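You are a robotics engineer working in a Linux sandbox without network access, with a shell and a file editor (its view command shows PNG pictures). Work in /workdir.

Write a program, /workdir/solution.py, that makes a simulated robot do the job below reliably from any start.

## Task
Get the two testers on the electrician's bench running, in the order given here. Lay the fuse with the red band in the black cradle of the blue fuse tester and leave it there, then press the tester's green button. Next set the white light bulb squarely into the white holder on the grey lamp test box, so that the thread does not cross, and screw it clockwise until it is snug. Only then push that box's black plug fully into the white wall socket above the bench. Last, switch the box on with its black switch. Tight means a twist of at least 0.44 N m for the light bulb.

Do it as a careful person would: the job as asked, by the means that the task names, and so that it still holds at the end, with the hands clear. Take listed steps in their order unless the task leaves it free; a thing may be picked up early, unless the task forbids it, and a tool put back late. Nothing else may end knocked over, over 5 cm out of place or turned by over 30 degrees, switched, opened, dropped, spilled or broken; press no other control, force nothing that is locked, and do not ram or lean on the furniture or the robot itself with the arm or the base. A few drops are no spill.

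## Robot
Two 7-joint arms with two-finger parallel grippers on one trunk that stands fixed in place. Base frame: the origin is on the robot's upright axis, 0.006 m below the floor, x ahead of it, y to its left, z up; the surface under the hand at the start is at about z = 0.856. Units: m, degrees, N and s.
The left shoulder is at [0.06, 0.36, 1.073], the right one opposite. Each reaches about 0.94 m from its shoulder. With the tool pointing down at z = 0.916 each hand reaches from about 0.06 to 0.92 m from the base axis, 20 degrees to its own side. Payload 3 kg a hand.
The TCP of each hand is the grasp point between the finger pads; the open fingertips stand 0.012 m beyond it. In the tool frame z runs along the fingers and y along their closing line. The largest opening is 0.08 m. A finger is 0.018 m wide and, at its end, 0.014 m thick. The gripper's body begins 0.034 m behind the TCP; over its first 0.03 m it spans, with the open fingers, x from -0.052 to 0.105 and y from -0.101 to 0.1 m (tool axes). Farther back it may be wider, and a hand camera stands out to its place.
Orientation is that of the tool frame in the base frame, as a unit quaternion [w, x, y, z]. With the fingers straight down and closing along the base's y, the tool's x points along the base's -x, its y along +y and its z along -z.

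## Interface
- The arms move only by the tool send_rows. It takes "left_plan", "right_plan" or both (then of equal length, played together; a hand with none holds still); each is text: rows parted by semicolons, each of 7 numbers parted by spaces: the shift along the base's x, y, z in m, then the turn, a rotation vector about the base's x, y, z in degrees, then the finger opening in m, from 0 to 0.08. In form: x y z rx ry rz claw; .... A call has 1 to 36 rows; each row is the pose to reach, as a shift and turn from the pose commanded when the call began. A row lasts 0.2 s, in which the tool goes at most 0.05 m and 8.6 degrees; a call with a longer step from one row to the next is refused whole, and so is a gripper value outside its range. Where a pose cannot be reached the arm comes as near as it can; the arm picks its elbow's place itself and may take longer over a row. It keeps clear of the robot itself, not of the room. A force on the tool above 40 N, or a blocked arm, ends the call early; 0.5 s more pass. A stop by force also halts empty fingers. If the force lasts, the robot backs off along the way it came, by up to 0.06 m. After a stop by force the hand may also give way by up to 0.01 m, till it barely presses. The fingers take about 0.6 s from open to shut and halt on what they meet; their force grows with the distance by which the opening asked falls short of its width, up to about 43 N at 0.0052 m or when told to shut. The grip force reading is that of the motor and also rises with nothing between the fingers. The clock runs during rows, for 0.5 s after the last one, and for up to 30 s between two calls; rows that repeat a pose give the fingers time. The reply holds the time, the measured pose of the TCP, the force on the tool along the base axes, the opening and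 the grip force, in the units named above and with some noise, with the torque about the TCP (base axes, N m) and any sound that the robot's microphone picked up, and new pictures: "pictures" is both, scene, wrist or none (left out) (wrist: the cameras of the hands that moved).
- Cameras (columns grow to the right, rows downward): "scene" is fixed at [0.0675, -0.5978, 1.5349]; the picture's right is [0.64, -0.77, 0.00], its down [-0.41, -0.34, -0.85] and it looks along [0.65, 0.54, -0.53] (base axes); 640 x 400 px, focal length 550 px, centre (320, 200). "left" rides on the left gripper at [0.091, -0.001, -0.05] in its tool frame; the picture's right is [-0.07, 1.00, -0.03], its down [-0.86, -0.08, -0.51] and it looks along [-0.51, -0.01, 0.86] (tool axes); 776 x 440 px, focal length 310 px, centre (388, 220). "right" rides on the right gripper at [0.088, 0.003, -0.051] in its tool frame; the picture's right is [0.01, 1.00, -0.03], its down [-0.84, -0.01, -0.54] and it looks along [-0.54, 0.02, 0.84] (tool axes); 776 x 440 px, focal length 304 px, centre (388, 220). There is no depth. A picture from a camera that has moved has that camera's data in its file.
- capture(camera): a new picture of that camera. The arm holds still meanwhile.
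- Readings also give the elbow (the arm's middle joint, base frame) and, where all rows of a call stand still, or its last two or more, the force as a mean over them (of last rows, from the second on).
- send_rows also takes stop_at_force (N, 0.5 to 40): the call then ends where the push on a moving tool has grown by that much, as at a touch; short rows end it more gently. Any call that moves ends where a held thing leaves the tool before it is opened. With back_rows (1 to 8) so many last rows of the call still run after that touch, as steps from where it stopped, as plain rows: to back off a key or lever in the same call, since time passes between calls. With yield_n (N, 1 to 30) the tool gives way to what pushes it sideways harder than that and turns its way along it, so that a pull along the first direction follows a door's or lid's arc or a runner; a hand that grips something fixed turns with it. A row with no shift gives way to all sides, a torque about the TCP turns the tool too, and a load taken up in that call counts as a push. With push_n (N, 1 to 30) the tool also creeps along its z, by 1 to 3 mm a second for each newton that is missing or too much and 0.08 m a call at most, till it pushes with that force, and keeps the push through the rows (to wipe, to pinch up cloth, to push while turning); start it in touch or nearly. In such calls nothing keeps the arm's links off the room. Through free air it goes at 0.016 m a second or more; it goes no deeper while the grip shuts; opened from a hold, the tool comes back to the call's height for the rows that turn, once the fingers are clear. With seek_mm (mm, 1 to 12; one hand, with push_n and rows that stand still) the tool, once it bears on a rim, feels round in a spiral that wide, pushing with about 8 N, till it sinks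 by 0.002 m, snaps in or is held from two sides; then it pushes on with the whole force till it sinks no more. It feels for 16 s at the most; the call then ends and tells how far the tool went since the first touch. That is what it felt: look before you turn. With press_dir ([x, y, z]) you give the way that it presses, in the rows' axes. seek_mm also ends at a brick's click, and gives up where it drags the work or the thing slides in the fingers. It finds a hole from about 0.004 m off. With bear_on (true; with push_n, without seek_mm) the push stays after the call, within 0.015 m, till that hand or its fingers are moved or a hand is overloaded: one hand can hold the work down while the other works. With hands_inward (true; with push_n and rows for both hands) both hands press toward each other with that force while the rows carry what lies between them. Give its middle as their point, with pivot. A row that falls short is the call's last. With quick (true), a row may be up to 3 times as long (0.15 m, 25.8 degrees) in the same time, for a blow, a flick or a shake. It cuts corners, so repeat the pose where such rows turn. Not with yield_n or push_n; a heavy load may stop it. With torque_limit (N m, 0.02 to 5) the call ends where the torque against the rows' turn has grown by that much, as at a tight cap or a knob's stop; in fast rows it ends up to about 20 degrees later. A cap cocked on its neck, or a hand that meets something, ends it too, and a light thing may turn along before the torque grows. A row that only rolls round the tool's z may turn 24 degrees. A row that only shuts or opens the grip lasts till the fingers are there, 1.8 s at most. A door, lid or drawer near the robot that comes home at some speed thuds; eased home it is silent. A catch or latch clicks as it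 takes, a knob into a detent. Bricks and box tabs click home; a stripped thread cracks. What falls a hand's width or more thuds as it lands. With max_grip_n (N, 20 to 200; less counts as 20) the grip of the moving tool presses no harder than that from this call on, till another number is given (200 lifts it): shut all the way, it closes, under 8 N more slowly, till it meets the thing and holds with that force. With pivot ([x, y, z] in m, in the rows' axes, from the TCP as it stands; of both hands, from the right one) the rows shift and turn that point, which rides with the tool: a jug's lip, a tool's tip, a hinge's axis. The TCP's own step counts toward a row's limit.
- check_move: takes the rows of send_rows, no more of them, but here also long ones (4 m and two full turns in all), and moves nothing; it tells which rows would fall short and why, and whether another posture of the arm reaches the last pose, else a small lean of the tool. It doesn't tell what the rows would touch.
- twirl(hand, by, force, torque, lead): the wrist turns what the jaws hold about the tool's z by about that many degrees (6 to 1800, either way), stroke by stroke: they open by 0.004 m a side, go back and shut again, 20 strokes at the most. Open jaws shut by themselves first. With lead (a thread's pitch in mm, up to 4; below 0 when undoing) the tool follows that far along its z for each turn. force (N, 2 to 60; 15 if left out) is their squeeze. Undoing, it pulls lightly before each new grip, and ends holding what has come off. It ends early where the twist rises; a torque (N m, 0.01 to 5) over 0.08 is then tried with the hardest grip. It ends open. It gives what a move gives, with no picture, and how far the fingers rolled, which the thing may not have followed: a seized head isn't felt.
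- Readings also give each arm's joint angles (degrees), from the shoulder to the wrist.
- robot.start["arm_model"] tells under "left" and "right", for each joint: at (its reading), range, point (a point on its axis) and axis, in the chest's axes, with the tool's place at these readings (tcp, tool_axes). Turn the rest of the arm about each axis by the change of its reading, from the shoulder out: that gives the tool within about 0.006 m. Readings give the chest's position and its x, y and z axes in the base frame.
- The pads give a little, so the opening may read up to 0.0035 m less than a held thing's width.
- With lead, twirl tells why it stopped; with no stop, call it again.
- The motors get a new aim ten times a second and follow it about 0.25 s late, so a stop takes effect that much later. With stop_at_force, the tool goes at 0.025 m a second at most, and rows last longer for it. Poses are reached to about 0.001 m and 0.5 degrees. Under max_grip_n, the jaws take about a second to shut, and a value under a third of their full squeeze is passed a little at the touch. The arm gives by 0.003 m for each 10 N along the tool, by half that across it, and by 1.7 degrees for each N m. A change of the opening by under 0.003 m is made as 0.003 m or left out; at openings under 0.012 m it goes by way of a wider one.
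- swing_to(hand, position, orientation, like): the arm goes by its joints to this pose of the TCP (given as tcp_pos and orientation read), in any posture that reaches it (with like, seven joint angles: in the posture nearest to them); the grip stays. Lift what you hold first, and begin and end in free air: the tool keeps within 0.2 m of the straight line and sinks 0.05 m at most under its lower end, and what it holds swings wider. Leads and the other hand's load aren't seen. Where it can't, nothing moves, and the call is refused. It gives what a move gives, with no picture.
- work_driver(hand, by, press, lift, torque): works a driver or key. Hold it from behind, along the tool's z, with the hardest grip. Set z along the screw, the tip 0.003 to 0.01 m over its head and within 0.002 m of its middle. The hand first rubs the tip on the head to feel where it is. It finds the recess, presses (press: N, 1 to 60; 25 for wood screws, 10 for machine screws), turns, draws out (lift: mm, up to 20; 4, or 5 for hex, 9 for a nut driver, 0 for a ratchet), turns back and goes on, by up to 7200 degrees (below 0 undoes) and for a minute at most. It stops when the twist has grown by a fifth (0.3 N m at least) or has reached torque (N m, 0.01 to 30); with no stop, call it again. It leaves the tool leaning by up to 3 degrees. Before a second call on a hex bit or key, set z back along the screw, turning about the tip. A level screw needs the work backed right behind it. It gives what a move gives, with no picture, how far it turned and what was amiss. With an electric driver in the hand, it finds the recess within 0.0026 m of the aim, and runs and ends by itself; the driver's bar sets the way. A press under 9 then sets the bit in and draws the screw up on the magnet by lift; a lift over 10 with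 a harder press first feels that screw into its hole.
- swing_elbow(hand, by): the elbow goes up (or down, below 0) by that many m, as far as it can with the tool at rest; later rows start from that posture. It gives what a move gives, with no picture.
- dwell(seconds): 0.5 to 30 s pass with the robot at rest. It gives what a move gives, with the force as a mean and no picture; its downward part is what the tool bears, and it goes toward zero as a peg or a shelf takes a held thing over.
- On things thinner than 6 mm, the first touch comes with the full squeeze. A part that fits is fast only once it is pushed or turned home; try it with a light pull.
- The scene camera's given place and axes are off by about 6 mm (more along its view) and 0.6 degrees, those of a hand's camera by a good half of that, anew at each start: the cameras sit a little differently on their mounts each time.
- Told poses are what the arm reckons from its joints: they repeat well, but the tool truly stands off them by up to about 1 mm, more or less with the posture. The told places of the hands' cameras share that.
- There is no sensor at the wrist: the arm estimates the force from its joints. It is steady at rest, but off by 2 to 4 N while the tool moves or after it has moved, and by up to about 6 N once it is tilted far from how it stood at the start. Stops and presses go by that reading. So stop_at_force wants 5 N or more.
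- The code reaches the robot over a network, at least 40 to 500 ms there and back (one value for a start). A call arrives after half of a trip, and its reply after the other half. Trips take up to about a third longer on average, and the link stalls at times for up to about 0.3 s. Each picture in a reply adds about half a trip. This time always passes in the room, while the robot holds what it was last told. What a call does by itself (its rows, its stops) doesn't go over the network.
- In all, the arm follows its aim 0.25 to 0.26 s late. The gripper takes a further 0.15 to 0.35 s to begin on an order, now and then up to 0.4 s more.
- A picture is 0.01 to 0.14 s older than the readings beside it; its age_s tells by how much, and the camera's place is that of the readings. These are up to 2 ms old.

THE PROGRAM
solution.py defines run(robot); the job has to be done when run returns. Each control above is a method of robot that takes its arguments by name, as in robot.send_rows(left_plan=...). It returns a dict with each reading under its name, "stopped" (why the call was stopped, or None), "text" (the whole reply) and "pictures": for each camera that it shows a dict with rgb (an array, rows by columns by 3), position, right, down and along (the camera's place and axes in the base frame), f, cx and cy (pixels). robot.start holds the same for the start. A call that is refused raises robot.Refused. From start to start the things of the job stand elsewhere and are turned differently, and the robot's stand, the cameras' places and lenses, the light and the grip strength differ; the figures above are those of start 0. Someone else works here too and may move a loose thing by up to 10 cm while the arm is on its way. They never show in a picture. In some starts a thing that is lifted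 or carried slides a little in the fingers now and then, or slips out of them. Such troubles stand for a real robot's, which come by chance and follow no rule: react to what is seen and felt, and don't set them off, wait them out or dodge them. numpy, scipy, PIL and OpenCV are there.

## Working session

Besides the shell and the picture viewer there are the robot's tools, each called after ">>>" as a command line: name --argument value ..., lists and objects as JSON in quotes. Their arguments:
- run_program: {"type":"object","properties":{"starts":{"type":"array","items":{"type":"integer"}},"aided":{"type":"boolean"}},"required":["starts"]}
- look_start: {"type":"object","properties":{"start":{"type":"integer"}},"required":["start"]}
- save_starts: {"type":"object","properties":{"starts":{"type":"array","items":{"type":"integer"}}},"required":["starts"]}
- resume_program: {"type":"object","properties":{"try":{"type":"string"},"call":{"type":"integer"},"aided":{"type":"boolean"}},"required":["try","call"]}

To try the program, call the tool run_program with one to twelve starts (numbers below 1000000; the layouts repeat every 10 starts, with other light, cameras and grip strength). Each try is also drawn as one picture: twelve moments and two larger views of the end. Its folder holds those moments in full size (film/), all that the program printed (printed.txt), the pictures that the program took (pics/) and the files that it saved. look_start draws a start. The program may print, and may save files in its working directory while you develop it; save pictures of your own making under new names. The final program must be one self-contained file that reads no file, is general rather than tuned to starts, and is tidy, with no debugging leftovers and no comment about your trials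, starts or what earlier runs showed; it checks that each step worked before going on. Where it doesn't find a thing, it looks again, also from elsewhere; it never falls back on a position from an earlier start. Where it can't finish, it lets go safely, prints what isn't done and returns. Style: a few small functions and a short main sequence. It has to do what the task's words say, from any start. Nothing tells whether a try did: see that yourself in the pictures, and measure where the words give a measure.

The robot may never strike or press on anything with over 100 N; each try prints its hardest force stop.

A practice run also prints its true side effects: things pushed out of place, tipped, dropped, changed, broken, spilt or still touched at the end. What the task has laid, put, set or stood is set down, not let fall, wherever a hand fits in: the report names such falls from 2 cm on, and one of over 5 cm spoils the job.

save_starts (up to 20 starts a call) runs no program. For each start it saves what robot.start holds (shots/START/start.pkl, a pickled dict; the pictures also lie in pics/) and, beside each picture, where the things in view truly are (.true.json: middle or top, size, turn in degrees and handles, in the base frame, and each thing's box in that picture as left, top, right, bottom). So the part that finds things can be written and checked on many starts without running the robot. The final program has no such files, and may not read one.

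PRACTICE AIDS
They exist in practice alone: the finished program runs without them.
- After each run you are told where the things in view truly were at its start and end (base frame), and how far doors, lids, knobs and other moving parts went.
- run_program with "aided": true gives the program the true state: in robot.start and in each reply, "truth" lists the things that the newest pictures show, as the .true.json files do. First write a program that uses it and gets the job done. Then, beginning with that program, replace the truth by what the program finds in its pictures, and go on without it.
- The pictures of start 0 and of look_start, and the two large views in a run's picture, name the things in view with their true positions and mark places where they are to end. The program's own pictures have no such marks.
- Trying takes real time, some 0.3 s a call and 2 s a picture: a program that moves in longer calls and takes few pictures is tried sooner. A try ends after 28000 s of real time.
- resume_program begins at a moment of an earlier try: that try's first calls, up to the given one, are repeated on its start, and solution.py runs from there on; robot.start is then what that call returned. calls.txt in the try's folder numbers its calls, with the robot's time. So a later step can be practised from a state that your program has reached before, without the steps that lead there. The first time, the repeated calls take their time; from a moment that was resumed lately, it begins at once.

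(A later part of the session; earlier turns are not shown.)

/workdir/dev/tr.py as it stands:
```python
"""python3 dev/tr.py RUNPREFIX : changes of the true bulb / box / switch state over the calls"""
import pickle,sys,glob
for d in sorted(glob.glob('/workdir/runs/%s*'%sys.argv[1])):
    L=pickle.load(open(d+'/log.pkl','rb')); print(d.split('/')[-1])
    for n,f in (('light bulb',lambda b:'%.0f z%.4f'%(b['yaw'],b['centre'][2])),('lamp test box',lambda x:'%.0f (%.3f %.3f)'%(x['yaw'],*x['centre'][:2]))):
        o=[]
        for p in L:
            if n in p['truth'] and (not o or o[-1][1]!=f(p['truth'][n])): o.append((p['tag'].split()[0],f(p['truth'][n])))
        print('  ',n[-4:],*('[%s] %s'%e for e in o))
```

```bash
cd /workdir && cat dev/nofuse.py; dev/mk && echo ok
```

```text
STEPS=[s for s in STEPS if s not in (lay_the_fuse,press_the_button)]

ok
```

>>> run_program --starts '[7,27,4,14]' --aided true

```text
start 7: the program ran to its end; ended at 446 s after 246 calls; force stops 0; side effects: none; picture: runs/059_start7/film.png
truly, at the start (base frame, m): red fuse middle [0.395, 0.271, 0.851], turned 54.0 degrees; fuse cradle top [0.497, 0.288, 0.883], turned -86.0 degrees; fuse test button middle [0.585, 0.249, 0.887], slid to -0.0 (shut 0.0, open 0.004); lamp test box middle [0.842, -0.09, 0.889], turned -117.0 degrees; lamp test box plug middle [0.917, -0.258, 0.865], turned -13.0 degrees; lamp test box socket middle [0.963, -0.324, 1.012], turned -85.0 degrees; lamp test switch middle [0.746, -0.098, 0.871], turned to -0.0 degrees (shut 0.0, open 50.0); links packet middle [0.801, 0.366, 1.297], turned -89.0 degrees; lugs packet middle [0.801, 0.366, 1.362], turned -89.0 degrees; links drawer middle [0.818, 0.367, 1.299], slid to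 0.0251 (shut 0.0, open 0.128); lugs drawer middle [0.818, 0.367, 1.364], slid to 0.0251 (shut 0.0, open 0.128); grommets packet middle [0.801, 0.366, 1.427], turned -89.0 degrees; tails drawer middle [0.851, 0.269, 1.299], slid to 0.0 (shut 0.0, open 0.128); chocs drawer middle [0.851, 0.269, 1.364], slid to 0.0 (shut 0.0, open 0.128); buttons drawer middle [0.851, 0.269, 1.234], slid to 0.0 (shut 0.0, open 0.128); grommets drawer middle [0.818, 0.367, 1.429], slid to 0.0252 (shut 0.0, open 0.128)
truly, at the end (base frame, m): red fuse middle [0.497, 0.288, 0.892], turned 94.0 degrees; fuse cradle top [0.497, 0.287, 0.883], turned -86.0 degrees; fuse test button middle [0.585, 0.249, 0.887], slid to -0.0 (shut 0.0, open 0.004); lamp test box middle [0.832, -0.117, 0.889], turned -115.0 degrees; lamp test box plug middle [0.949, -0.325, 1.012], turned -86.0 degrees; lamp test box socket middle [0.963, -0.324, 1.012], turned -85.0 degrees; lamp test switch middle [0.736, -0.127, 0.883], turned to 50.0 degrees (shut 0.0, open 50.0); voltage pen middle [0.48, 0.509, 0.851], turned -75.0 degrees; cable connector middle [0.512, -0.494, 0.852], turned 5.0 degrees; double socket plate middle [0.461, -0.262, 0.855], turned -84.0 degrees; cable connector middle [0.492, -0.539, 0.852], turned 103.0 degrees
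truly, parts that move: fuse test button slides from 0 (shut) to 4 (open) mm: -0 at the start, -0 to 2.7 on the way, -0 at the end; lamp test switch turns from 0 (shut) to 50 (open) degrees: -0 at the start, -0 to 50 on the way, 50 at the end; links drawer slides from 0 (shut) to 128 (open) mm: 25.1 at the start, 25.1 to 25.1 on the way, 25.1 at the end; lugs drawer slides from 0 (shut) to 128 (open) mm: 25.1 at the start, 25.1 to 25.1 on the way, 25.1 at the end; tails drawer slides from 0 (shut) to 128 (open) mm: 0 at the start, 0 to 0 on the way, 0 at the end; chocs drawer slides from 0 (shut) to 128 (open) mm: 0 at the start, 0 to 0 on the way, 0 at the end; buttons drawer slides from 0 (shut) to 128 (open) mm: 0 at the start, 0 to 0 on the way, 0 at the end; grommets drawer slides from 0 (shut) to 128 (open) mm: 25.2 at the start, 25.2 to 25.2 on the way, 25.2 at the end

start 27: the program ran to its end; ended at 446 s after 249 calls; force stops 0; side effects: none; picture: runs/059_start27/film.png
truly, at the start (base frame, m): red fuse middle [0.395, 0.271, 0.856], turned 54.0 degrees; fuse cradle top [0.497, 0.288, 0.888], turned -86.0 degrees; fuse test button middle [0.585, 0.249, 0.892], slid to -0.0 (shut 0.0, open 0.004); lamp test box middle [0.842, -0.09, 0.894], turned -117.0 degrees; lamp test box plug middle [0.917, -0.258, 0.87], turned -13.0 degrees; lamp test box socket middle [0.963, -0.323, 1.017], turned -85.0 degrees; lamp test switch middle [0.746, -0.098, 0.876], turned to -0.0 degrees (shut 0.0, open 50.0); cable connector middle [0.803, 0.244, 1.36], turned -101.0 degrees; ferrules drawer middle [0.833, 0.168, 1.434], slid to 0.0254 (shut 0.0, open 0.128); links packet middle [0.801, 0.366, 1.302], turned -89.0 degrees; couplers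 drawer middle [0.833, 0.168, 1.239], slid to 0.0253 (shut 0.0, open 0.128); chocs drawer middle [0.851, 0.27, 1.369], slid to 0.0 (shut 0.0, open 0.128); blanks drawer middle [0.859, 0.17, 1.369], slid to 0.0 (shut 0.0, open 0.128); tails drawer middle [0.851, 0.27, 1.304], slid to 0.0 (shut 0.0, open 0.128); ties packet middle [0.824, 0.067, 1.432], turned -89.0 degrees; links drawer middle [0.818, 0.367, 1.304], slid to 0.025 (shut 0.0, open 0.128)
truly, at the end (base frame, m): red fuse middle [0.495, 0.287, 0.897], turned 97.0 degrees; fuse cradle top [0.497, 0.288, 0.888], turned -86.0 degrees; fuse test button middle [0.585, 0.249, 0.892], slid to -0.0 (shut 0.0, open 0.004); lamp test box middle [0.85, -0.093, 0.894], turned -115.0 degrees; lamp test box plug middle [0.944, -0.271, 0.867], turned -43.0 degrees; lamp test box socket middle [0.963, -0.323, 1.017], turned -85.0 degrees; lamp test switch middle [0.754, -0.104, 0.876], turned to -0.0 degrees (shut 0.0, open 50.0); voltage pen middle [0.48, 0.509, 0.856], turned -75.0 degrees; cable connector middle [0.512, -0.494, 0.857], turned 5.0 degrees; double socket plate middle [0.461, -0.262, 0.86], turned -84.0 degrees; cable connector middle [0.492, -0.539, 0.857], turned 103.0 degrees; double socket plate middle [0.462, -0.261, 0.851], turned -88.0 degrees; fuse tester middle [0.537, 0.291, 0.873], turned -86.0 degrees
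truly, parts that move: fuse test button slides from 0 (shut) to 4 (open) mm: -0 at the start, -0 to 3 on the way, -0 at the end; lamp test switch turns from 0 (shut) to 50 (open) degrees: -0 at the start, -0 to -0 on the way, -0 at the end; ferrules drawer slides from 0 (shut) to 128 (open) mm: 25.4 at the start, 25.4 to 25.4 on the way, 25.4 at the end; couplers drawer slides from 0 (shut) to 128 (open) mm: 25.3 at the start, 25.3 to 25.3 on the way, 25.3 at the end; chocs drawer slides from 0 (shut) to 128 (open) mm: 0 at the start, 0 to 0 on the way, 0 at the end; blanks drawer slides from 0 (shut) to 128 (open) mm: 0 at the start, 0 to 0 on the way, 0 at the end; tails drawer slides from 0 (shut) to 128 (open) mm: 0 at the start, 0 to 0 on the way, 0 at the end; links drawer slides from 0 (shut) to 128 (open) mm: 25 at the start, 25 to 25 on the way, 25 at the end
Not done, as the right hand finds no clear way: plug in, switch on

start 4: the program ran to its end; ended at 564 s after 259 calls; force stops 1, the hardest at 45 N; side effects: none; picture: runs/059_start4/film.png
truly, at the start (base frame, m): red fuse middle [0.409, 0.076, 0.849], turned -133.0 degrees; fuse cradle top [0.48, 0.271, 0.882], turned -85.0 degrees; fuse test button middle [0.568, 0.233, 0.886], slid to -0.0 (shut 0.0, open 0.004); lamp test box middle [0.839, -0.032, 0.888], turned -136.0 degrees; lamp test box plug middle [0.922, -0.267, 0.86], turned 19.0 degrees; lamp test box socket middle [0.964, -0.326, 1.01], turned -85.0 degrees; lamp test switch middle [0.746, -0.007, 0.869], turned to -0.0 degrees (shut 0.0, open 50.0); saddles drawer middle [0.882, -0.133, 1.297], slid to -0.0 (shut 0.0, open 0.128); markers drawer middle [0.882, -0.133, 1.232], slid to -0.0 (shut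 0.0, open 0.128); earths drawer middle [0.882, -0.133, 1.362], slid to 0.0 (shut 0.0, open 0.128); lock rings packet middle [0.863, -0.037, 1.23], turned -74.0 degrees; blanks drawer middle [0.83, 0.164, 1.362], slid to 0.0254 (shut 0.0, open 0.128); crimps drawer middle [0.873, -0.033, 1.297], slid to 0.0 (shut 0.0, open 0.128); tails drawer middle [0.822, 0.264, 1.297], slid to 0.0252 (shut 0.0, open 0.128); ferrules drawer middle [0.831, 0.164, 1.427], slid to 0.0251 (shut 0.0, open 0.128); lock rings drawer middle [0.873, -0.033, 1.232], slid to 0.0 (shut 0.0, open 0.128)
truly, at the end (base frame, m): red fuse middle [0.48, 0.274, 0.89], turned -83.0 degrees; fuse cradle top [0.48, 0.271, 0.882], turned -85.0 degrees; fuse test button middle [0.568, 0.233, 0.886], slid to -0.0 (shut 0.0, open 0.004); lamp test box middle [0.845, -0.031, 0.888], turned -151.0 degrees; lamp test box plug middle [0.95, -0.328, 1.01], turned -84.0 degrees; lamp test box socket middle [0.964, -0.326, 1.01], turned -85.0 degrees; lamp test switch middle [0.761, 0.016, 0.881], turned to 50.0 degrees (shut 0.0, open 50.0); voltage pen middle [0.474, 0.502, 0.849], turned -75.0 degrees; double socket plate middle [0.462, -0.269, 0.854], turned -84.0 degrees; cable connector middle [0.515, -0.5, 0.85], turned 5.0 degrees; cable connector middle [0.495, -0.546, 0.85], turned 104.0 degrees
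truly, parts that move: fuse test button slides from 0 (shut) to 4 (open) mm: -0 at the start, -0 to 3.5 on the way, -0 at the end; lamp test switch turns from 0 (shut) to 50 (open) degrees: -0 at the start, -0 to 50 on the way, 50 at the end; saddles drawer slides from 0 (shut) to 128 (open) mm: -0 at the start, -0 to -0 on the way, -0 at the end; markers drawer slides from 0 (shut) to 128 (open) mm: -0 at the start, -0 to -0 on the way, -0 at the end; earths drawer slides from 0 (shut) to 128 (open) mm: 0 at the start, 0 to 0 on the way, 0 at the end; blanks drawer slides from 0 (shut) to 128 (open) mm: 25.4 at the start, 25.4 to 25.4 on the way, 25.4 at the end; crimps drawer slides from 0 (shut) to 128 (open) mm: 0 at the start, 0 to 0 on the way, 0 at the end; tails drawer slides from 0 (shut) to 128 (open) mm: 25.2 at the start, 25.2 to 25.2 on the way, 25.2 at the end

start 14: the program ran to its end; ended at 547 s after 268 calls; force stops 0; side effects: none; picture: runs/059_start14/film.png
truly, at the start (base frame, m): red fuse middle [0.36, 0.072, 0.866], turned -133.0 degrees; fuse cradle top [0.43, 0.266, 0.898], turned -85.0 degrees; fuse test button middle [0.518, 0.228, 0.902], slid to -0.0 (shut 0.0, open 0.004); lamp test box middle [0.789, -0.036, 0.904], turned -136.0 degrees; lamp test box plug middle [0.873, -0.272, 0.877], turned 19.0 degrees; lamp test box socket middle [0.914, -0.331, 1.027], turned -85.0 degrees; lamp test switch middle [0.696, -0.011, 0.886], turned to -0.0 degrees (shut 0.0, open 50.0); buttons drawer middle [0.772, 0.259, 1.249], slid to 0.0254 (shut 0.0, open 0.128); sleeving drawer middle [0.772, 0.259, 1.444], slid to 0.0254 (shut 0.0, open 0.128); sleeving packet middle [0.775, 0.259, 1.442], turned -85.0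 degrees; buttons packet middle [0.775, 0.259, 1.247], turned -85.0 degrees; pins packet middle [0.772, 0.058, 1.377], turned -89.0 degrees; tails drawer middle [0.797, 0.261, 1.314], slid to 0.0 (shut 0.0, open 0.128); chocs drawer middle [0.797, 0.261, 1.379], slid to 0.0 (shut 0.0, open 0.128); saddles drawer middle [0.807, -0.139, 1.314], slid to 0.0253 (shut 0.0, open 0.128); caps drawer middle [0.806, 0.162, 1.314], slid to -0.0 (shut 0.0, open 0.128)
truly, at the end (base frame, m): red fuse middle [0.431, 0.264, 0.907], turned 95.0 degrees; fuse cradle top [0.43, 0.266, 0.898], turned -85.0 degrees; fuse test button middle [0.518, 0.228, 0.902], slid to -0.0 (shut 0.0, open 0.004); lamp test box middle [0.789, -0.038, 0.904], turned -135.0 degrees; lamp test box plug middle [0.901, -0.332, 1.027], turned -85.0 degrees; lamp test box socket middle [0.914, -0.331, 1.027], turned -85.0 degrees; lamp test switch middle [0.695, -0.014, 0.898], turned to 50.0 degrees (shut 0.0, open 50.0); cable connector middle [0.465, -0.504, 0.867], turned 5.0 degrees; double socket plate middle [0.405, -0.272, 0.87], turned -80.0 degrees; cable connector middle [0.446, -0.55, 0.867], turned 104.0 degrees; double socket plate middle [0.406, -0.27, 0.861], turned -83.0 degrees; fuse tester middle [0.47, 0.27, 0.883], turned -85.0 degrees; cable connector middle [0.505, -0.503, 0.867], turned -54.0 degrees; connectors bin middle [0.509, -0.547, 0.892], turned -85.0 degrees; cable connector middle [0.492, -0.541, 0.867], turned 72.0 degrees; labels packet middle [0.771, 0.36, 1.247], turned -89.0 degrees
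truly, parts that move: fuse test button slides from 0 (shut) to 4 (open) mm: -0 at the start, -0 to 3.5 on the way, -0 at the end; lamp test switch turns from 0 (shut) to 50 (open) degrees: -0 at the start, -0 to 50 on the way, 50 at the end; buttons drawer slides from 0 (shut) to 128 (open) mm: 25.4 at the start, 25.4 to 25.4 on the way, 25.4 at the end; sleeving drawer slides from 0 (shut) to 128 (open) mm: 25.4 at the start, 25.4 to 25.4 on the way, 25.4 at the end; tails drawer slides from 0 (shut) to 128 (open) mm: 0 at the start, 0 to 0 on the way, 0 at the end; chocs drawer slides from 0 (shut) to 128 (open) mm: 0 at the start, 0 to 0 on the way, 0 at the end; saddles drawer slides from 0 (shut) to 128 (open) mm: 25.3 at the start, 25.3 to 25.3 on the way, 25.3 at the end; caps drawer slides from 0 (shut) to 128 (open) mm: -0 at the start, -0 to -0 on the way, -0 at the end
```

```bash
cd /workdir && A='## plug_in' W=130 dev/lg 059 '^[!]|FAILED|chose|slide|route|fit plug|held' | grep -v 'slide \[-\?[01]\.[0-9]* -\?[01]\.[0-9]* -\?[01]\.[0-9]*\] \[-\?[012]\.[0-9]* -\?[012]\.[0-9]* -\?[012]\.' | uniq; python3 dev/tr.py 059 | grep -v bulb | cut -c1-260; dev/lg 059_start4 'force on|above' 
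```

```text
=== 059_start14
#28 [168] fit plug sup 0.76 ev 184 err [0.6 0.1 -0.9] yaw 20 tilt 23.0 (true 19 23)
# chose cost 8.0 10/30/-0.4 -> -20/30/-0.4 gap 20 32 open 0.074
#30 [175] held plug sup 0.68 ev 31 err [1.2 0.6 -0.] yaw 20 tilt 22.8 (true 19 23)
# chose cost 0.0 -20/29/-0.4 -> -20/29/-0.4 gap 33 open 0.064
#31 [178] held plug sup 0.72 ev 34 err [0.7 0.3 0.6] yaw -10 tilt 23.0 (true -10 23)
!179 r t 375.4 [0.7656, -0.3376, 0.889] F [0.2, -0.8, -0.2] M [0.12, 0.03, 0.13] w 0.0538 {'force': 6} 
#32 [191] fit plug sup 0.67 ev 148 err [0.3 0.2 -0.5] yaw -21 tilt 20.6 (true -22 21)
# chose cost -3.8 107/18/-0.0 -> 13/84/-0.6 gap 32 39 open 0.074
#34 [199] held plug sup 0.63 ev 37 err [0.1 1.6 -0.3] yaw -98 tilt 38.3 (true -100 40)
# chose cost 0.0 13/84/-0.6 -> 13/84/-0.6 gap 38 open 0.064
#35 [208] held plug sup 0.64 ev 37 err [-0.2 1. -0.] yaw -85 tilt 89.8 (true -88 90)
#36 [209] held plug sup 0.63 ev 37 err [-0.2 1. 0.1] yaw -85 tilt 89.8 (true -88 90)
!211 r t 433.6 [0.8763, -0.3328, 1.027] F [1.8, -0.9, -1.2] M [-0.14, 0.24, 0.52] w 0.0538 {'force': 6} 
!212 r t 441.6 [0.8826, -0.3327, 1.0273] F [-1.8, -2.0, 1.1] M [-0.24, 0.32, 0.47] w 0.0538 {'push_n': 12, 'seek_mm': 6} 
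#38 [213] held plug sup 0.62 ev 36 err [-0.2 1.5 -0.4] yaw -85 tilt 90.3 (true -87 91)
!214 r t 448.2 [0.89, -0.3333, 1.0276] F [-31.6, -3.7, 4.6] M [-0.22, -0.15, 0.36] w 0.0538 {'push_n': 30} snap 
#39 [232] fit plug sup 0.71 ev 159 err [0.1 0.4 -0.1] yaw -84 tilt 90.7 (true -85 90)
# chose cost 0.1 -46/45/0.7 -> -46/9/0.2 gap 10 open 0.030
!256 r t 524.6 [0.6855, -0.0039, 0.8967] F [1.3, -1.5, -0.9] M [0.04, 0.12, 0.0] w 0.0296 click 
=== 059_start27
#27 [163] fit plug sup 0.67 ev 131 err [0.4 -0.1 0.7] yaw -23 tilt 26.6 (true -23 27)
# chose cost 2.5 -12/40/0.1 -> -12/90/1.0 gap 6 37 open 0.050
#! FAILED the plug is not in the hand
#29 [189] fit plug sup 0.50 ev 72 err [-6.3 3.7 -2.8] yaw -30 tilt 18.4 (true -43 61)
#30 [197] fit plug sup 0.62 ev 82 err [-7.1 0.3 -5.3] yaw -36 tilt 3.4 (true -43 61)
#31 [206] fit plug sup 0.44 ev 44 err [-6.2 3. -4.5] yaw -33 tilt 11.6 (true -43 61)
#32 [212] fit plug sup 0.71 ev 108 err [0.7 -2.7 0.9] yaw -49 tilt 64.8 (true -43 61)
#33 [223] fit plug sup 0.62 ev 121 err [-0.2 -1.1 0.2] yaw -44 tilt 60.8 (true -43 61)
#! FAILED the right hand finds no clear way
#34 [231] fit plug sup 0.65 ev 129 err [0.1 -0.9 0.2] yaw -44 tilt 61.8 (true -43 61)
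#! FAILED the right hand finds no clear way
#35 [239] fit plug sup 0.67 ev 138 err [0.1 -0.8 0.3] yaw -44 tilt 61.8 (true -43 61)
#! FAILED the right hand finds no clear way
#36 [247] fit plug sup 0.68 ev 142 err [0.2 -0.8 0.3] yaw -43 tilt 61.3 (true -43 61)
#! FAILED the right hand finds no clear way
=== 059_start4
# route 1768 rigour 0.61 3
#28 [168] fit plug sup 0.74 ev 185 err [-0.7 0.2 0.6] yaw -6 tilt 20.6 (true -6 21)
#29 [179] fit plug sup 0.78 ev 201 err [0.3 0.6 0.1] yaw -6 tilt 20.5 (true -6 21)
# chose cost 1.4 -3/8/-0.0 -> -4/70/-0.9 gap 5 24 open 0.050
#31 [189] held plug sup 0.58 ev 29 err [0. -0.6 0.] yaw -7 tilt 21.7 (true -7 22)
# slide [0.8 0. -0.9] [6.9 0.1 0.1] w 0.036
# chose cost 0.0 4/70/-0.9 -> 4/70/-0.9 gap 35 open 0.046
#32 [199] held plug sup 0.67 ev 37 err [-1.3 0.2 -1.5] yaw -85 tilt 86.7 (true -85 91)
# slide [0.6 -0.9 -1.] [-1.2 3.3 -0.8] w 0.036
#33 [200] held plug sup 0.63 ev 34 err [-1.4 0.1 -1.7] yaw -86 tilt 86.8 (true -85 91)
!202 r t 446.0 [0.9192, -0.3286, 1.0107] F [-5.8, 2.0, 2.7] M [-0.09, 0.37, 0.23] w 0.036 {'force': 6} 
!203 r t 449.6 [0.928, -0.3289, 1.0095] F [-4.0, 0.2, 2.4] M [-0.28, 0.39, 0.34] w 0.036 {'push_n': 12, 'seek_mm': 6} 
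#35 [204] held plug sup 0.62 ev 33 err [-0.7 -0.1 -1.1] yaw -87 tilt 89.0 (true -86 93)
!205 r t 454.9 [0.9386, -0.3287, 1.0108] F [-10.8, 0.3, 5.5] M [-0.13, 0.29, 0.02] w 0.036 {'push_n': 30} snap 
#36 [216] fit plug sup 0.80 ev 200 err [-0.1 1.4 0.1] yaw -83 tilt 90.1 (true -84 90)
# chose cost 1.5 -40/43/0.6 -> 11/15/0.1 gap 11 open 0.030
!247 r t 540.2 [0.7546, 0.0303, 0.88] F [-0.2, 1.0, 2.4] M [-0.21, 0.11, 0.22] w 0.0297 click 
=== 059_start7
#27 [161] fit plug sup 0.65 ev 125 err [0.5 0.1 -1.2] yaw -18 tilt 17.0 (true -19 17)
# chose cost -3.4 -12/42/-0.7 -> -21/90/-0.0 gap 12 38 open 0.052
#29 [173] held plug sup 0.66 ev 32 err [0.1 1.5 0.7] yaw -13 tilt 75.0 (true -17 73)
# slide [-0.2 1.6 1.5] [1.1 3.6 4.3] w 0.0405
# chose cost 0.0 -25/91/-0.1 -> -25/91/-0.1 gap 39 open 0.051
# chose cost 0.8 90/30/-0.4 -> 90/30/0.1 gap 52 open 0.041
# chose cost 0.0 -25/91/-0.1 -> -25/91/-0.1 gap 39 open 0.051
#30 [186] held plug sup 0.65 ev 31 err [1.1 0.5 0.6] yaw -86 tilt 89.9 (true -91 90)
#31 [187] held plug sup 0.63 ev 28 err [1.2 1.3 -0.] yaw -86 tilt 90.0 (true -91 90)
!189 r t 349.1 [0.9162, -0.3409, 1.0114] F [-2.3, 0.8, -1.5] M [0.01, 0.28, 0.37] w 0.0405 {'force': 6} 
!190 r t 351.6 [0.9221, -0.3408, 1.0121] F [-2.2, -1.1, -2.5] M [-0.01, 0.25, 0.49] w 0.0405 {'push_n': 12, 'seek_mm': 6} 
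#33 [191] held plug sup 0.51 ev 15 err [1.1 0.7 0.5] yaw -85 tilt 90.2 (true -89 90)
!192 r t 357.6 [0.9351, -0.3415, 1.0117] F [-30.4, -8.5, 0.5] M [0.22, -0.16, 0.55] w 0.0407 {'push_n': 30} snap 
#34 [207] fit plug sup 0.72 ev 161 err [-0. 0.3 -1.1] yaw -87 tilt 90.1 (true -86 90)
# chose cost 0.0 -26/40/0.6 -> -26/4/0.1 gap 14 open 0.030
!228 r t 417.6 [0.723, -0.1211, 0.881] F [-0.7, 1.0, -0.8] M [-0.22, 0.13, 0.07] w 0.0298 click 
059_start14
    box [0] -136 (0.789 -0.036) [162] -135 (0.788 -0.038) [263] -135 (0.789 -0.038)
059_start27
    box [0] -117 (0.842 -0.090) [153] -120 (0.840 -0.088) [174] -115 (0.850 -0.093)
059_start4
    box [0] -136 (0.839 -0.032) [160] -163 (0.829 -0.016) [199] -156 (0.837 -0.025) [204] -154 (0.841 -0.029) [211] -152 (0.843 -0.031) [254] -151 (0.845 -0.031)
059_start7
    box [0] -117 (0.842 -0.090) [149] -116 (0.842 -0.092) [186] -121 (0.822 -0.111) [187] -120 (0.822 -0.111) [191] -118 (0.826 -0.114) [201] -115 (0.831 -0.116) [236] -115 (0.832 -0.117)
=== 059_start4
!68 l t 152.8 [0.4792, 0.2731, 0.9046] F [-0.9, 1.3, -0.4] M [-0.11, -0.06, 0.11] w 0.0157 {'force': 6} 
!84 l t 184.5 [0.5685, 0.2328, 0.8992] F [2.7, 0.7, 2.1] M [-0.14, 0.07, -0.07] w 0.0 {'force': 10} click 
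!120 r t 256.1 [0.8676, -0.0045, 0.9956] F [-2.8, -1.9, 5.3] M [-0.15, 0.44, 0.71] w 0.0577 {'force': 6} 
!202 r t 446.0 [0.9192, -0.3286, 1.0107] F [-5.8, 2.0, 2.7] M [-0.09, 0.37, 0.23] w 0.036 {'force': 6} 
!205 r t 454.9 [0.9386, -0.3287, 1.0108] F [-10.8, 0.3, 5.5] M [-0.13, 0.29, 0.02] w 0.036 {'push_n': 30} snap 
```

```bash
cd /workdir && wc -l dev/src/*.py && cat dev/src/a_head.py && sed -n 1,420p dev/src/e_steps.py
```

```text
  109 dev/src/a_head.py
  194 dev/src/b_vision.py
   93 dev/src/bb_things.py
  314 dev/src/c_arm.py
  454 dev/src/d_bench.py
  240 dev/src/e_steps.py
 1404 total
"""Test a fuse, then fit a bulb into the lamp test box, plug the box in and switch it on.

Poses are 4 x 4 matrices in the base frame. Things are found by fitting their outlines
to the hand cameras' pictures; moves are chosen against a simple model of the room.
"""
from collections import defaultdict, namedtuple
from contextlib import suppress
from copy import copy
from dataclasses import dataclass, replace
from functools import cache, partial, reduce
from itertools import cycle, islice, product
from operator import itemgetter, mul

import cv2
import numpy as np
from scipy.spatial import ConvexHull
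from scipy.spatial.transform import Rotation


class Failed(Exception):
    """An attempt at a step did not work."""


class Blocked(Failed):
    """No clear way was found for a move."""


# ---------------------------------------------------------------- geometry

def pose(place=(0, 0, 0), axes=np.eye(3)):
    matrix = np.eye(4)
    matrix[:3, :3], matrix[:3, 3] = axes, place
    return matrix


def shift(x=0.0, y=0.0, z=0.0):
    return pose((x, y, z))


def turn(x=0.0, y=0.0, z=0.0):
    """A turn by a rotation vector in degrees."""
    return pose(axes=cv2.Rodrigues(np.radians([x, y, z]))[0])


def lean(heading, pitch=0.0, roll=0.0):
    """The tool pointing down, its fingers raised by pitch toward the heading."""
    return turn(z=heading) @ turn(y=180 - pitch) @ turn(z=roll)


def place(frame):
    return frame[..., :3, 3]


def heading(vector):
    return np.degrees(np.arctan2(vector[1], vector[0]))


def apply(frame, points):
    return np.asarray(points) @ frame[:3, :3].T + frame[:3, 3]


def inverse(frame):
    return pose(-frame[:3, :3].T @ frame[:3, 3], frame[:3, :3].T)


def length(vectors):
    return np.linalg.norm(vectors, axis=-1)


def angle(one, other):
    return np.degrees(np.arctan2(length(np.cross(one, other)), np.dot(one, other)))


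def difference(start, end):
    """The shift and the rotation vector (degrees) that lead from start to end."""
    return place(end - start), np.degrees(cv2.Rodrigues(end[:3, :3] @ start[:3, :3].T)[0][:, 0])


def line(poses, step=0.03, degrees=8.0):
    """Closely spaced poses along straight lines through the given ones, the first left out."""
    path = []
    for start, end in zip(poses, poses[1:]):
        move, spin = difference(start, end)
        count = int(max(length(move) / step, length(spin) / degrees)) + 1
        path += [pose(place(start) + part * move, (turn(*part * spin) @ start)[:3, :3])
                 for part in np.arange(1, count + 1) / count]
    return path


def lattice(low, high, spacing=1.0):
    """Points that fill a block, its corners among them."""
    axes = [np.linspace(a, b, int(np.ceil((b - a) / spacing)) + 1) for a, b in zip(low, high)]
    return np.stack(np.meshgrid(*axes), -1).reshape(-1, 3)


def lathe(profile, sides=24):
    """Points on a body of revolution about z, from (radius, height) pairs."""
    angles = (np.arange(sides) + 0.5) * 2 * np.pi / sides
    return np.array([(r * np.cos(a), r * np.sin(a), z) for r, z in profile for a in angles])


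def rounded(low, high, radius):
    """Points on the corners of a block with rounded edges."""
    middle, half = np.add(low, high) / 2, np.subtract(high, low) / 2
    octant = lattice((0, 0, 0), (1, 1, 1), 2)[1:]
    corner = half - radius + radius * octant / length(octant)[:, None]
    return np.vstack([middle + signs * corner for signs in product((-1, 1), repeat=3)])


# ---------------------------------------------------------------- the steps

SNUG = 0.68  # N m: the twist that is asked for, and the noise of its reading on top


def find_the_bench(bench):
    """Draw both hands back, check their cameras and find the wall socket, from which the room is laid out."""
    def lookout(arm, y):
        return shift(y=y) @ rest_pose(arm) @ turn(*arm.random.uniform(-1, 1, 3) * (0, 5, 12))

    views = []
    for arm in (bench.idle, bench.arm):
        arm.move(lookout(arm, 0))
        arm.calibrate()
    for y in (-0.12, 0.05, 0.22):
        bench.arm.move(lookout(bench.arm, y))
        views.append(bench.arm.look())
    match = SOCKET.fit(views, SOCKET.guesses(views, shift(z=0.856), (0.6, -1), (1.2, 0.2)))
    if not match:
        raise Failed("the wall socket is nowhere to be seen")
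    bench.frames[SOCKET], bench.ground = match.frame, raised(match.frame, -0.17)
    bench.notice([BOX, BULB, PLUG], views, place(bench.ground), 0.6)
    bench.survey(BOX, BULB, PLUG)
    bench.ground = raised(bench.locate(SOCKET, 35, 3), -0.17)


def ways_to_cradle(tester):
    return [Option(0, [raised(tester @ CRADLE @ turn(z=end), up) for up in (0.03, 0.009)]) for end in (0, 180)]


def lay_the_fuse(bench):
    def in_cradle():
        fuse = bench.locate(FUSE, beside=(BLUE_FUSE, YELLOW_FUSE))
        return np.all(np.abs(place(inverse(bench.frames[TESTER] @ CRADLE) @ fuse)) < (0.007, 0.011, 0.006))

    arm, errand = bench.use("left"), Errand(FUSE, FUSE_GRIPS, ways_to_cradle(bench.locate(TESTER)))
    if in_cradle():
        return
    make_way(bench, errand, BULB, BULB_GRIPS, partial(open_places, thing=BULB))
    insert(bench, TESTER, raised(errand.fetch(bench)[-1], -0.009), 0.012)
    arm.move(raised(arm.aim, 0.001))
    let_go(bench)
    if not in_cradle():
        raise Failed("the fuse does not lie in the cradle")


def press_the_button(bench):
    if not press(bench, TESTER, UPRIGHT, [0], (10, 20, 32), "click"):
        raise Failed("the button does not click")


def ways_to_holder(box):
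    """Ways to lower the bulb into the holder and to turn it there by a stroke."""
    return [Option(60 / stroke, box @ HOLDER @ turn(z=side) @ [shift(z=0.03), UPRIGHT, turn(z=-stroke)])
            for side, stroke in product(range(0, 360, 30), (70, 50, 35))]


def reach_for_the_bulb(bench, ways):
    """Bring the open hand before the seated bulb; return the poses that take it through the last leg of a way."""
    options = [Option(way.cost + grip.cost, [*way.poses[-2] @ grip.poses, way.poses[-1] @ grip.hold])
               for way, (grip,) in product(ways, BULB_GRIPS)]
    return bench.begin(options, BULB).poses[1:]


def twist(arm, start, end, press):
    """Grip the bulb, press it down and turn it toward a pose till it resists; return by how many degrees."""
    arm.move(start)
    arm.grip(0)
    arm.move(raised(start, -press))
    arm.play(line([arm.aim, raised(end, -press - 0.001)], degrees=2), torque_limit=SNUG)
    turned = length(difference(start, arm.tool)[1])
    arm.grip(0.074)
    return turned


def screw(bench, start, end):
    """Turn the bulb in strokes till it resists from the start of one. Pressing keeps the box from turning along."""
    for _ in range(20):
        turned = twist(bench.arm, start, end, 0.006 if bench.screwed else 0.001)
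        bench.screwed += turned
        if turned < 7:
            break
    else:
        raise Failed("the bulb does not get snug")
    if bench.screwed < 140:
        while bench.screwed > -30:
            bench.screwed -= max(10, twist(bench.arm, end, start, -0.001))
        bench.screwed = 0
        raise Failed("the bulb's thread was crossed")


def fit_the_bulb(bench):
    arm, ways = bench.use("right"), ways_to_holder(bench.locate(BOX))
    bulb = bench.locate(BULB, 15)
    if bulb[2, 2] > 0.95:
        bench.frames[BULB] = pose(place(bulb))
    if bench.screwed:
        start, end = reach_for_the_bulb(bench, ways[:3])
    else:
        _, seat, turned = Errand(BULB, BULB_GRIPS, ways).fetch(bench)
        insert(bench, BOX, seat, 0.006)
        bulb = bench.frames[BULB] = pose(place(arm.aim @ inverse(arm.load[1])))
        arm.load, start, end = None, arm.aim, bulb @ inverse(seat) @ turned @ inverse(bulb) @ arm.aim
    screw(bench, start, end)
    withdraw(bench, BULB)


def plug_places(bench):
    """Where the plug could stand, leaning as now or upright; first where its springy cord changes least."""
    def change(end):
        bend = length(apply((inverse(end) - inverse(plug)) @ bench.frames[BOX], CORD))
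        return bend + length(place(end - plug)) / 3 + angle(end[2, :3], plug[2, :3]) / 1000

    plug, home = bench.frames[PLUG], bench.frames[SOCKET] @ PLUGGED
    tilt = inverse(stood(plug, (*plug[:2, 3], bench.ground[2, 3] + PLUG.rests[0][0]), 0)) @ plug
    ends = [end for end in open_places(bench, PLUG, 0.14, 90) if bench.cord_strain(end, (plug, home)) < 0]
    return sorted([*ends, *(end @ tilt for end in ends)], key=change)


def fetch_the_plug(bench):
    """Bring the plug before the socket, by way of a handier place if need be."""
    errand = Errand(PLUG, SIDE_GRIPS, [Option(0, bench.frames[SOCKET] @ PLUGGED @ [shift(z=0.028), shift(z=0.005)])])
    for give in (0, 0.012, -0.012):  # the box slides at a touch, so the hand may pass this much closer to the bulb
        bulb = pose(give * bench.ground[:3, 1]) @ bench.frames[BOX] @ HOLDER
        if bench.allows(errand.plan, {BULB: bulb}):
            bench.frames[BULB] = bulb
            break
    away = bearing(bench, bench.frames[PLUG])
    corner, side = (40, 0) if away < 0 else (-40, 180)  # these are clear of a cord that comes past the plug
    if abs(away) > 63 and (bench.missed[PLUG] or not bench.allows(errand.plan)):
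        errand.grips = SIDE_GRIPS + corner_grips(corner, -4) + end_grips(side, -4)
    grips = SIDE_GRIPS + corner_grips(corner, 2.5) + end_grips(side, 3.5) + corner_grips(-corner, 7)
    make_way(bench, errand, PLUG, grips, plug_places)
    errand.fetch(bench, shed_the_cord)


def rock_home(arm):
    """Rock the plug on its pins under a firm push, wider each time, till it snaps in."""
    for degrees in (2.5, 4):
        if "snap" not in arm.sounds:
            pins = arm.aim @ inverse(arm.load[1]) @ shift(z=-0.02)
            tilts = [*lathe([(degrees, 0)] * 2, 12), (0, 0, 0)]
            arm.push([pins @ turn(*tilt) @ inverse(pins) @ arm.aim for tilt in tilts], -pins[:3, 2], 30)


def plug_in(bench):
    def proud():
        """By how much the plug stands out of the socket."""
        plug = inverse(bench.frames[SOCKET] @ PLUGGED) @ bench.locate(PLUG, 25, 3)
        return plug[2, 3] if length(place(plug)) < 0.02 else np.inf

    if proud() == np.inf:
        fetch_the_plug(bench)
        bench.arm.sounds = ""
        insert(bench, SOCKET, bench.frames[SOCKET] @ PLUGGED, 0.015, seek=True)
        rock_home(bench.arm)
        let_go(bench)
    if "snap" not in bench.arm.sounds or proud() > 0.003:
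        if proud() < np.inf:
            press(bench, PLUG, shift(z=0.012), (-20, 20), [38], "snap")
        if proud() > 0.003:
            raise Failed("the plug is not fully in")


def ways_to_switch(box):
    """Ways to pinch the lever and raise it by turning the hand about its pivot."""
    ways = []
    for pitch, roll, twist in product(range(15, 56, 5), (0, 180), (0, -15, 15)):
        pinch = turn(x=25) @ shift(y=-0.025) @ turn(y=twist) @ turn(x=-25) @ lean(90, pitch, roll)
        poses = [pinch @ shift(z=-0.05), *(turn(x=-up) @ pinch for up in range(0, 37, 9))]
        poses.append(shift(y=-0.04, z=0.01) @ poses[-1])
        ways.append(Option(abs(pitch - 40) / 40 + abs(twist) / 10, box @ SWITCH @ poses, 0.03))
    return ways


def plan_switching(bench):
    bench.arm.choose(ways_to_switch(bench.frames[BOX]), bench.blocks(), margin=bench.margin, patience=0)


def ways_to_slide(bench):
    """Small moves of the bulb, and of the box with it, that free the switch; clockwise, so that it stays tight."""
    box, blocks = bench.frames[BOX], bench.blocks(BOX, BULB, "bench")
    for move, spin in product(lathe([(0.02, 0), (0.033, 0)], 10), (5, 14, 25)):
        end = box @ shift(0.04) @ pose(move) @ turn(z=-spin) @ shift(-0.04)
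        if (clearance(swept(BOX.surface(), [end]), blocks) > 0.008 and cord_span(end, bench.frames[PLUG]) < CORD_LENGTH
                and bench.allows(plan_switching, {BOX: end, BULB: end @ HOLDER}, 0.008)):
            yield Option(100 * length(move) + spin / 10, [box @ HOLDER, end @ HOLDER])


def slide_the_box(bench):
    start, end = reach_for_the_bulb(bench, ways_to_slide(bench))
    bench.arm.move(start)
    bench.arm.grip(0)
    bench.arm.feel(end, 15)
    withdraw(bench, BULB)
    bench.frames[BULB] = bench.locate(BOX, 20) @ HOLDER


def switch_on(bench):
    def lit():
        bulb = place(bench.frames[BOX] @ HOLDER)
        return any(view.glows(bulb) for view in bench.look_at(bulb, 0.25, 20, 2, BULB))

    if lit():
        return
    bench.locate(BOX, 20)
    if not bench.allows(plan_switching):
        slide_the_box(bench)
    way = bench.begin(ways_to_switch(bench.frames[BOX]))
    bench.arm.feel(way.poses[1], 8)
    bench.arm.grip(0)
    bench.arm.move(*way.poses[2:-1], step=0.003, degrees=4)
    bench.arm.grip(way.opening)
    bench.arm.move(way.poses[-1], step=0.01)
    if not lit():
        raise Failed("the bulb does not light")


def persist(step, bench, attempts=5):
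    """Try a step till it works; return what went wrong last if it never does."""
    for _ in range(attempts):
        try:
            recover(bench)
            return step(bench)
        except bench.mishaps as error:
            trouble = error
    return trouble


STEPS = [find_the_bench, lay_the_fuse, press_the_button, fit_the_bulb, plug_in, switch_on]


def run(robot):
    bench = Bench(robot)
    for number, step in enumerate(STEPS):
        trouble = persist(step, bench)
        if trouble:
            print(f"Not done, as {trouble}:", ", ".join(left.__name__.replace("_", " ") for left in STEPS[number:]))
            break
    persist(Bench.park, bench)
```

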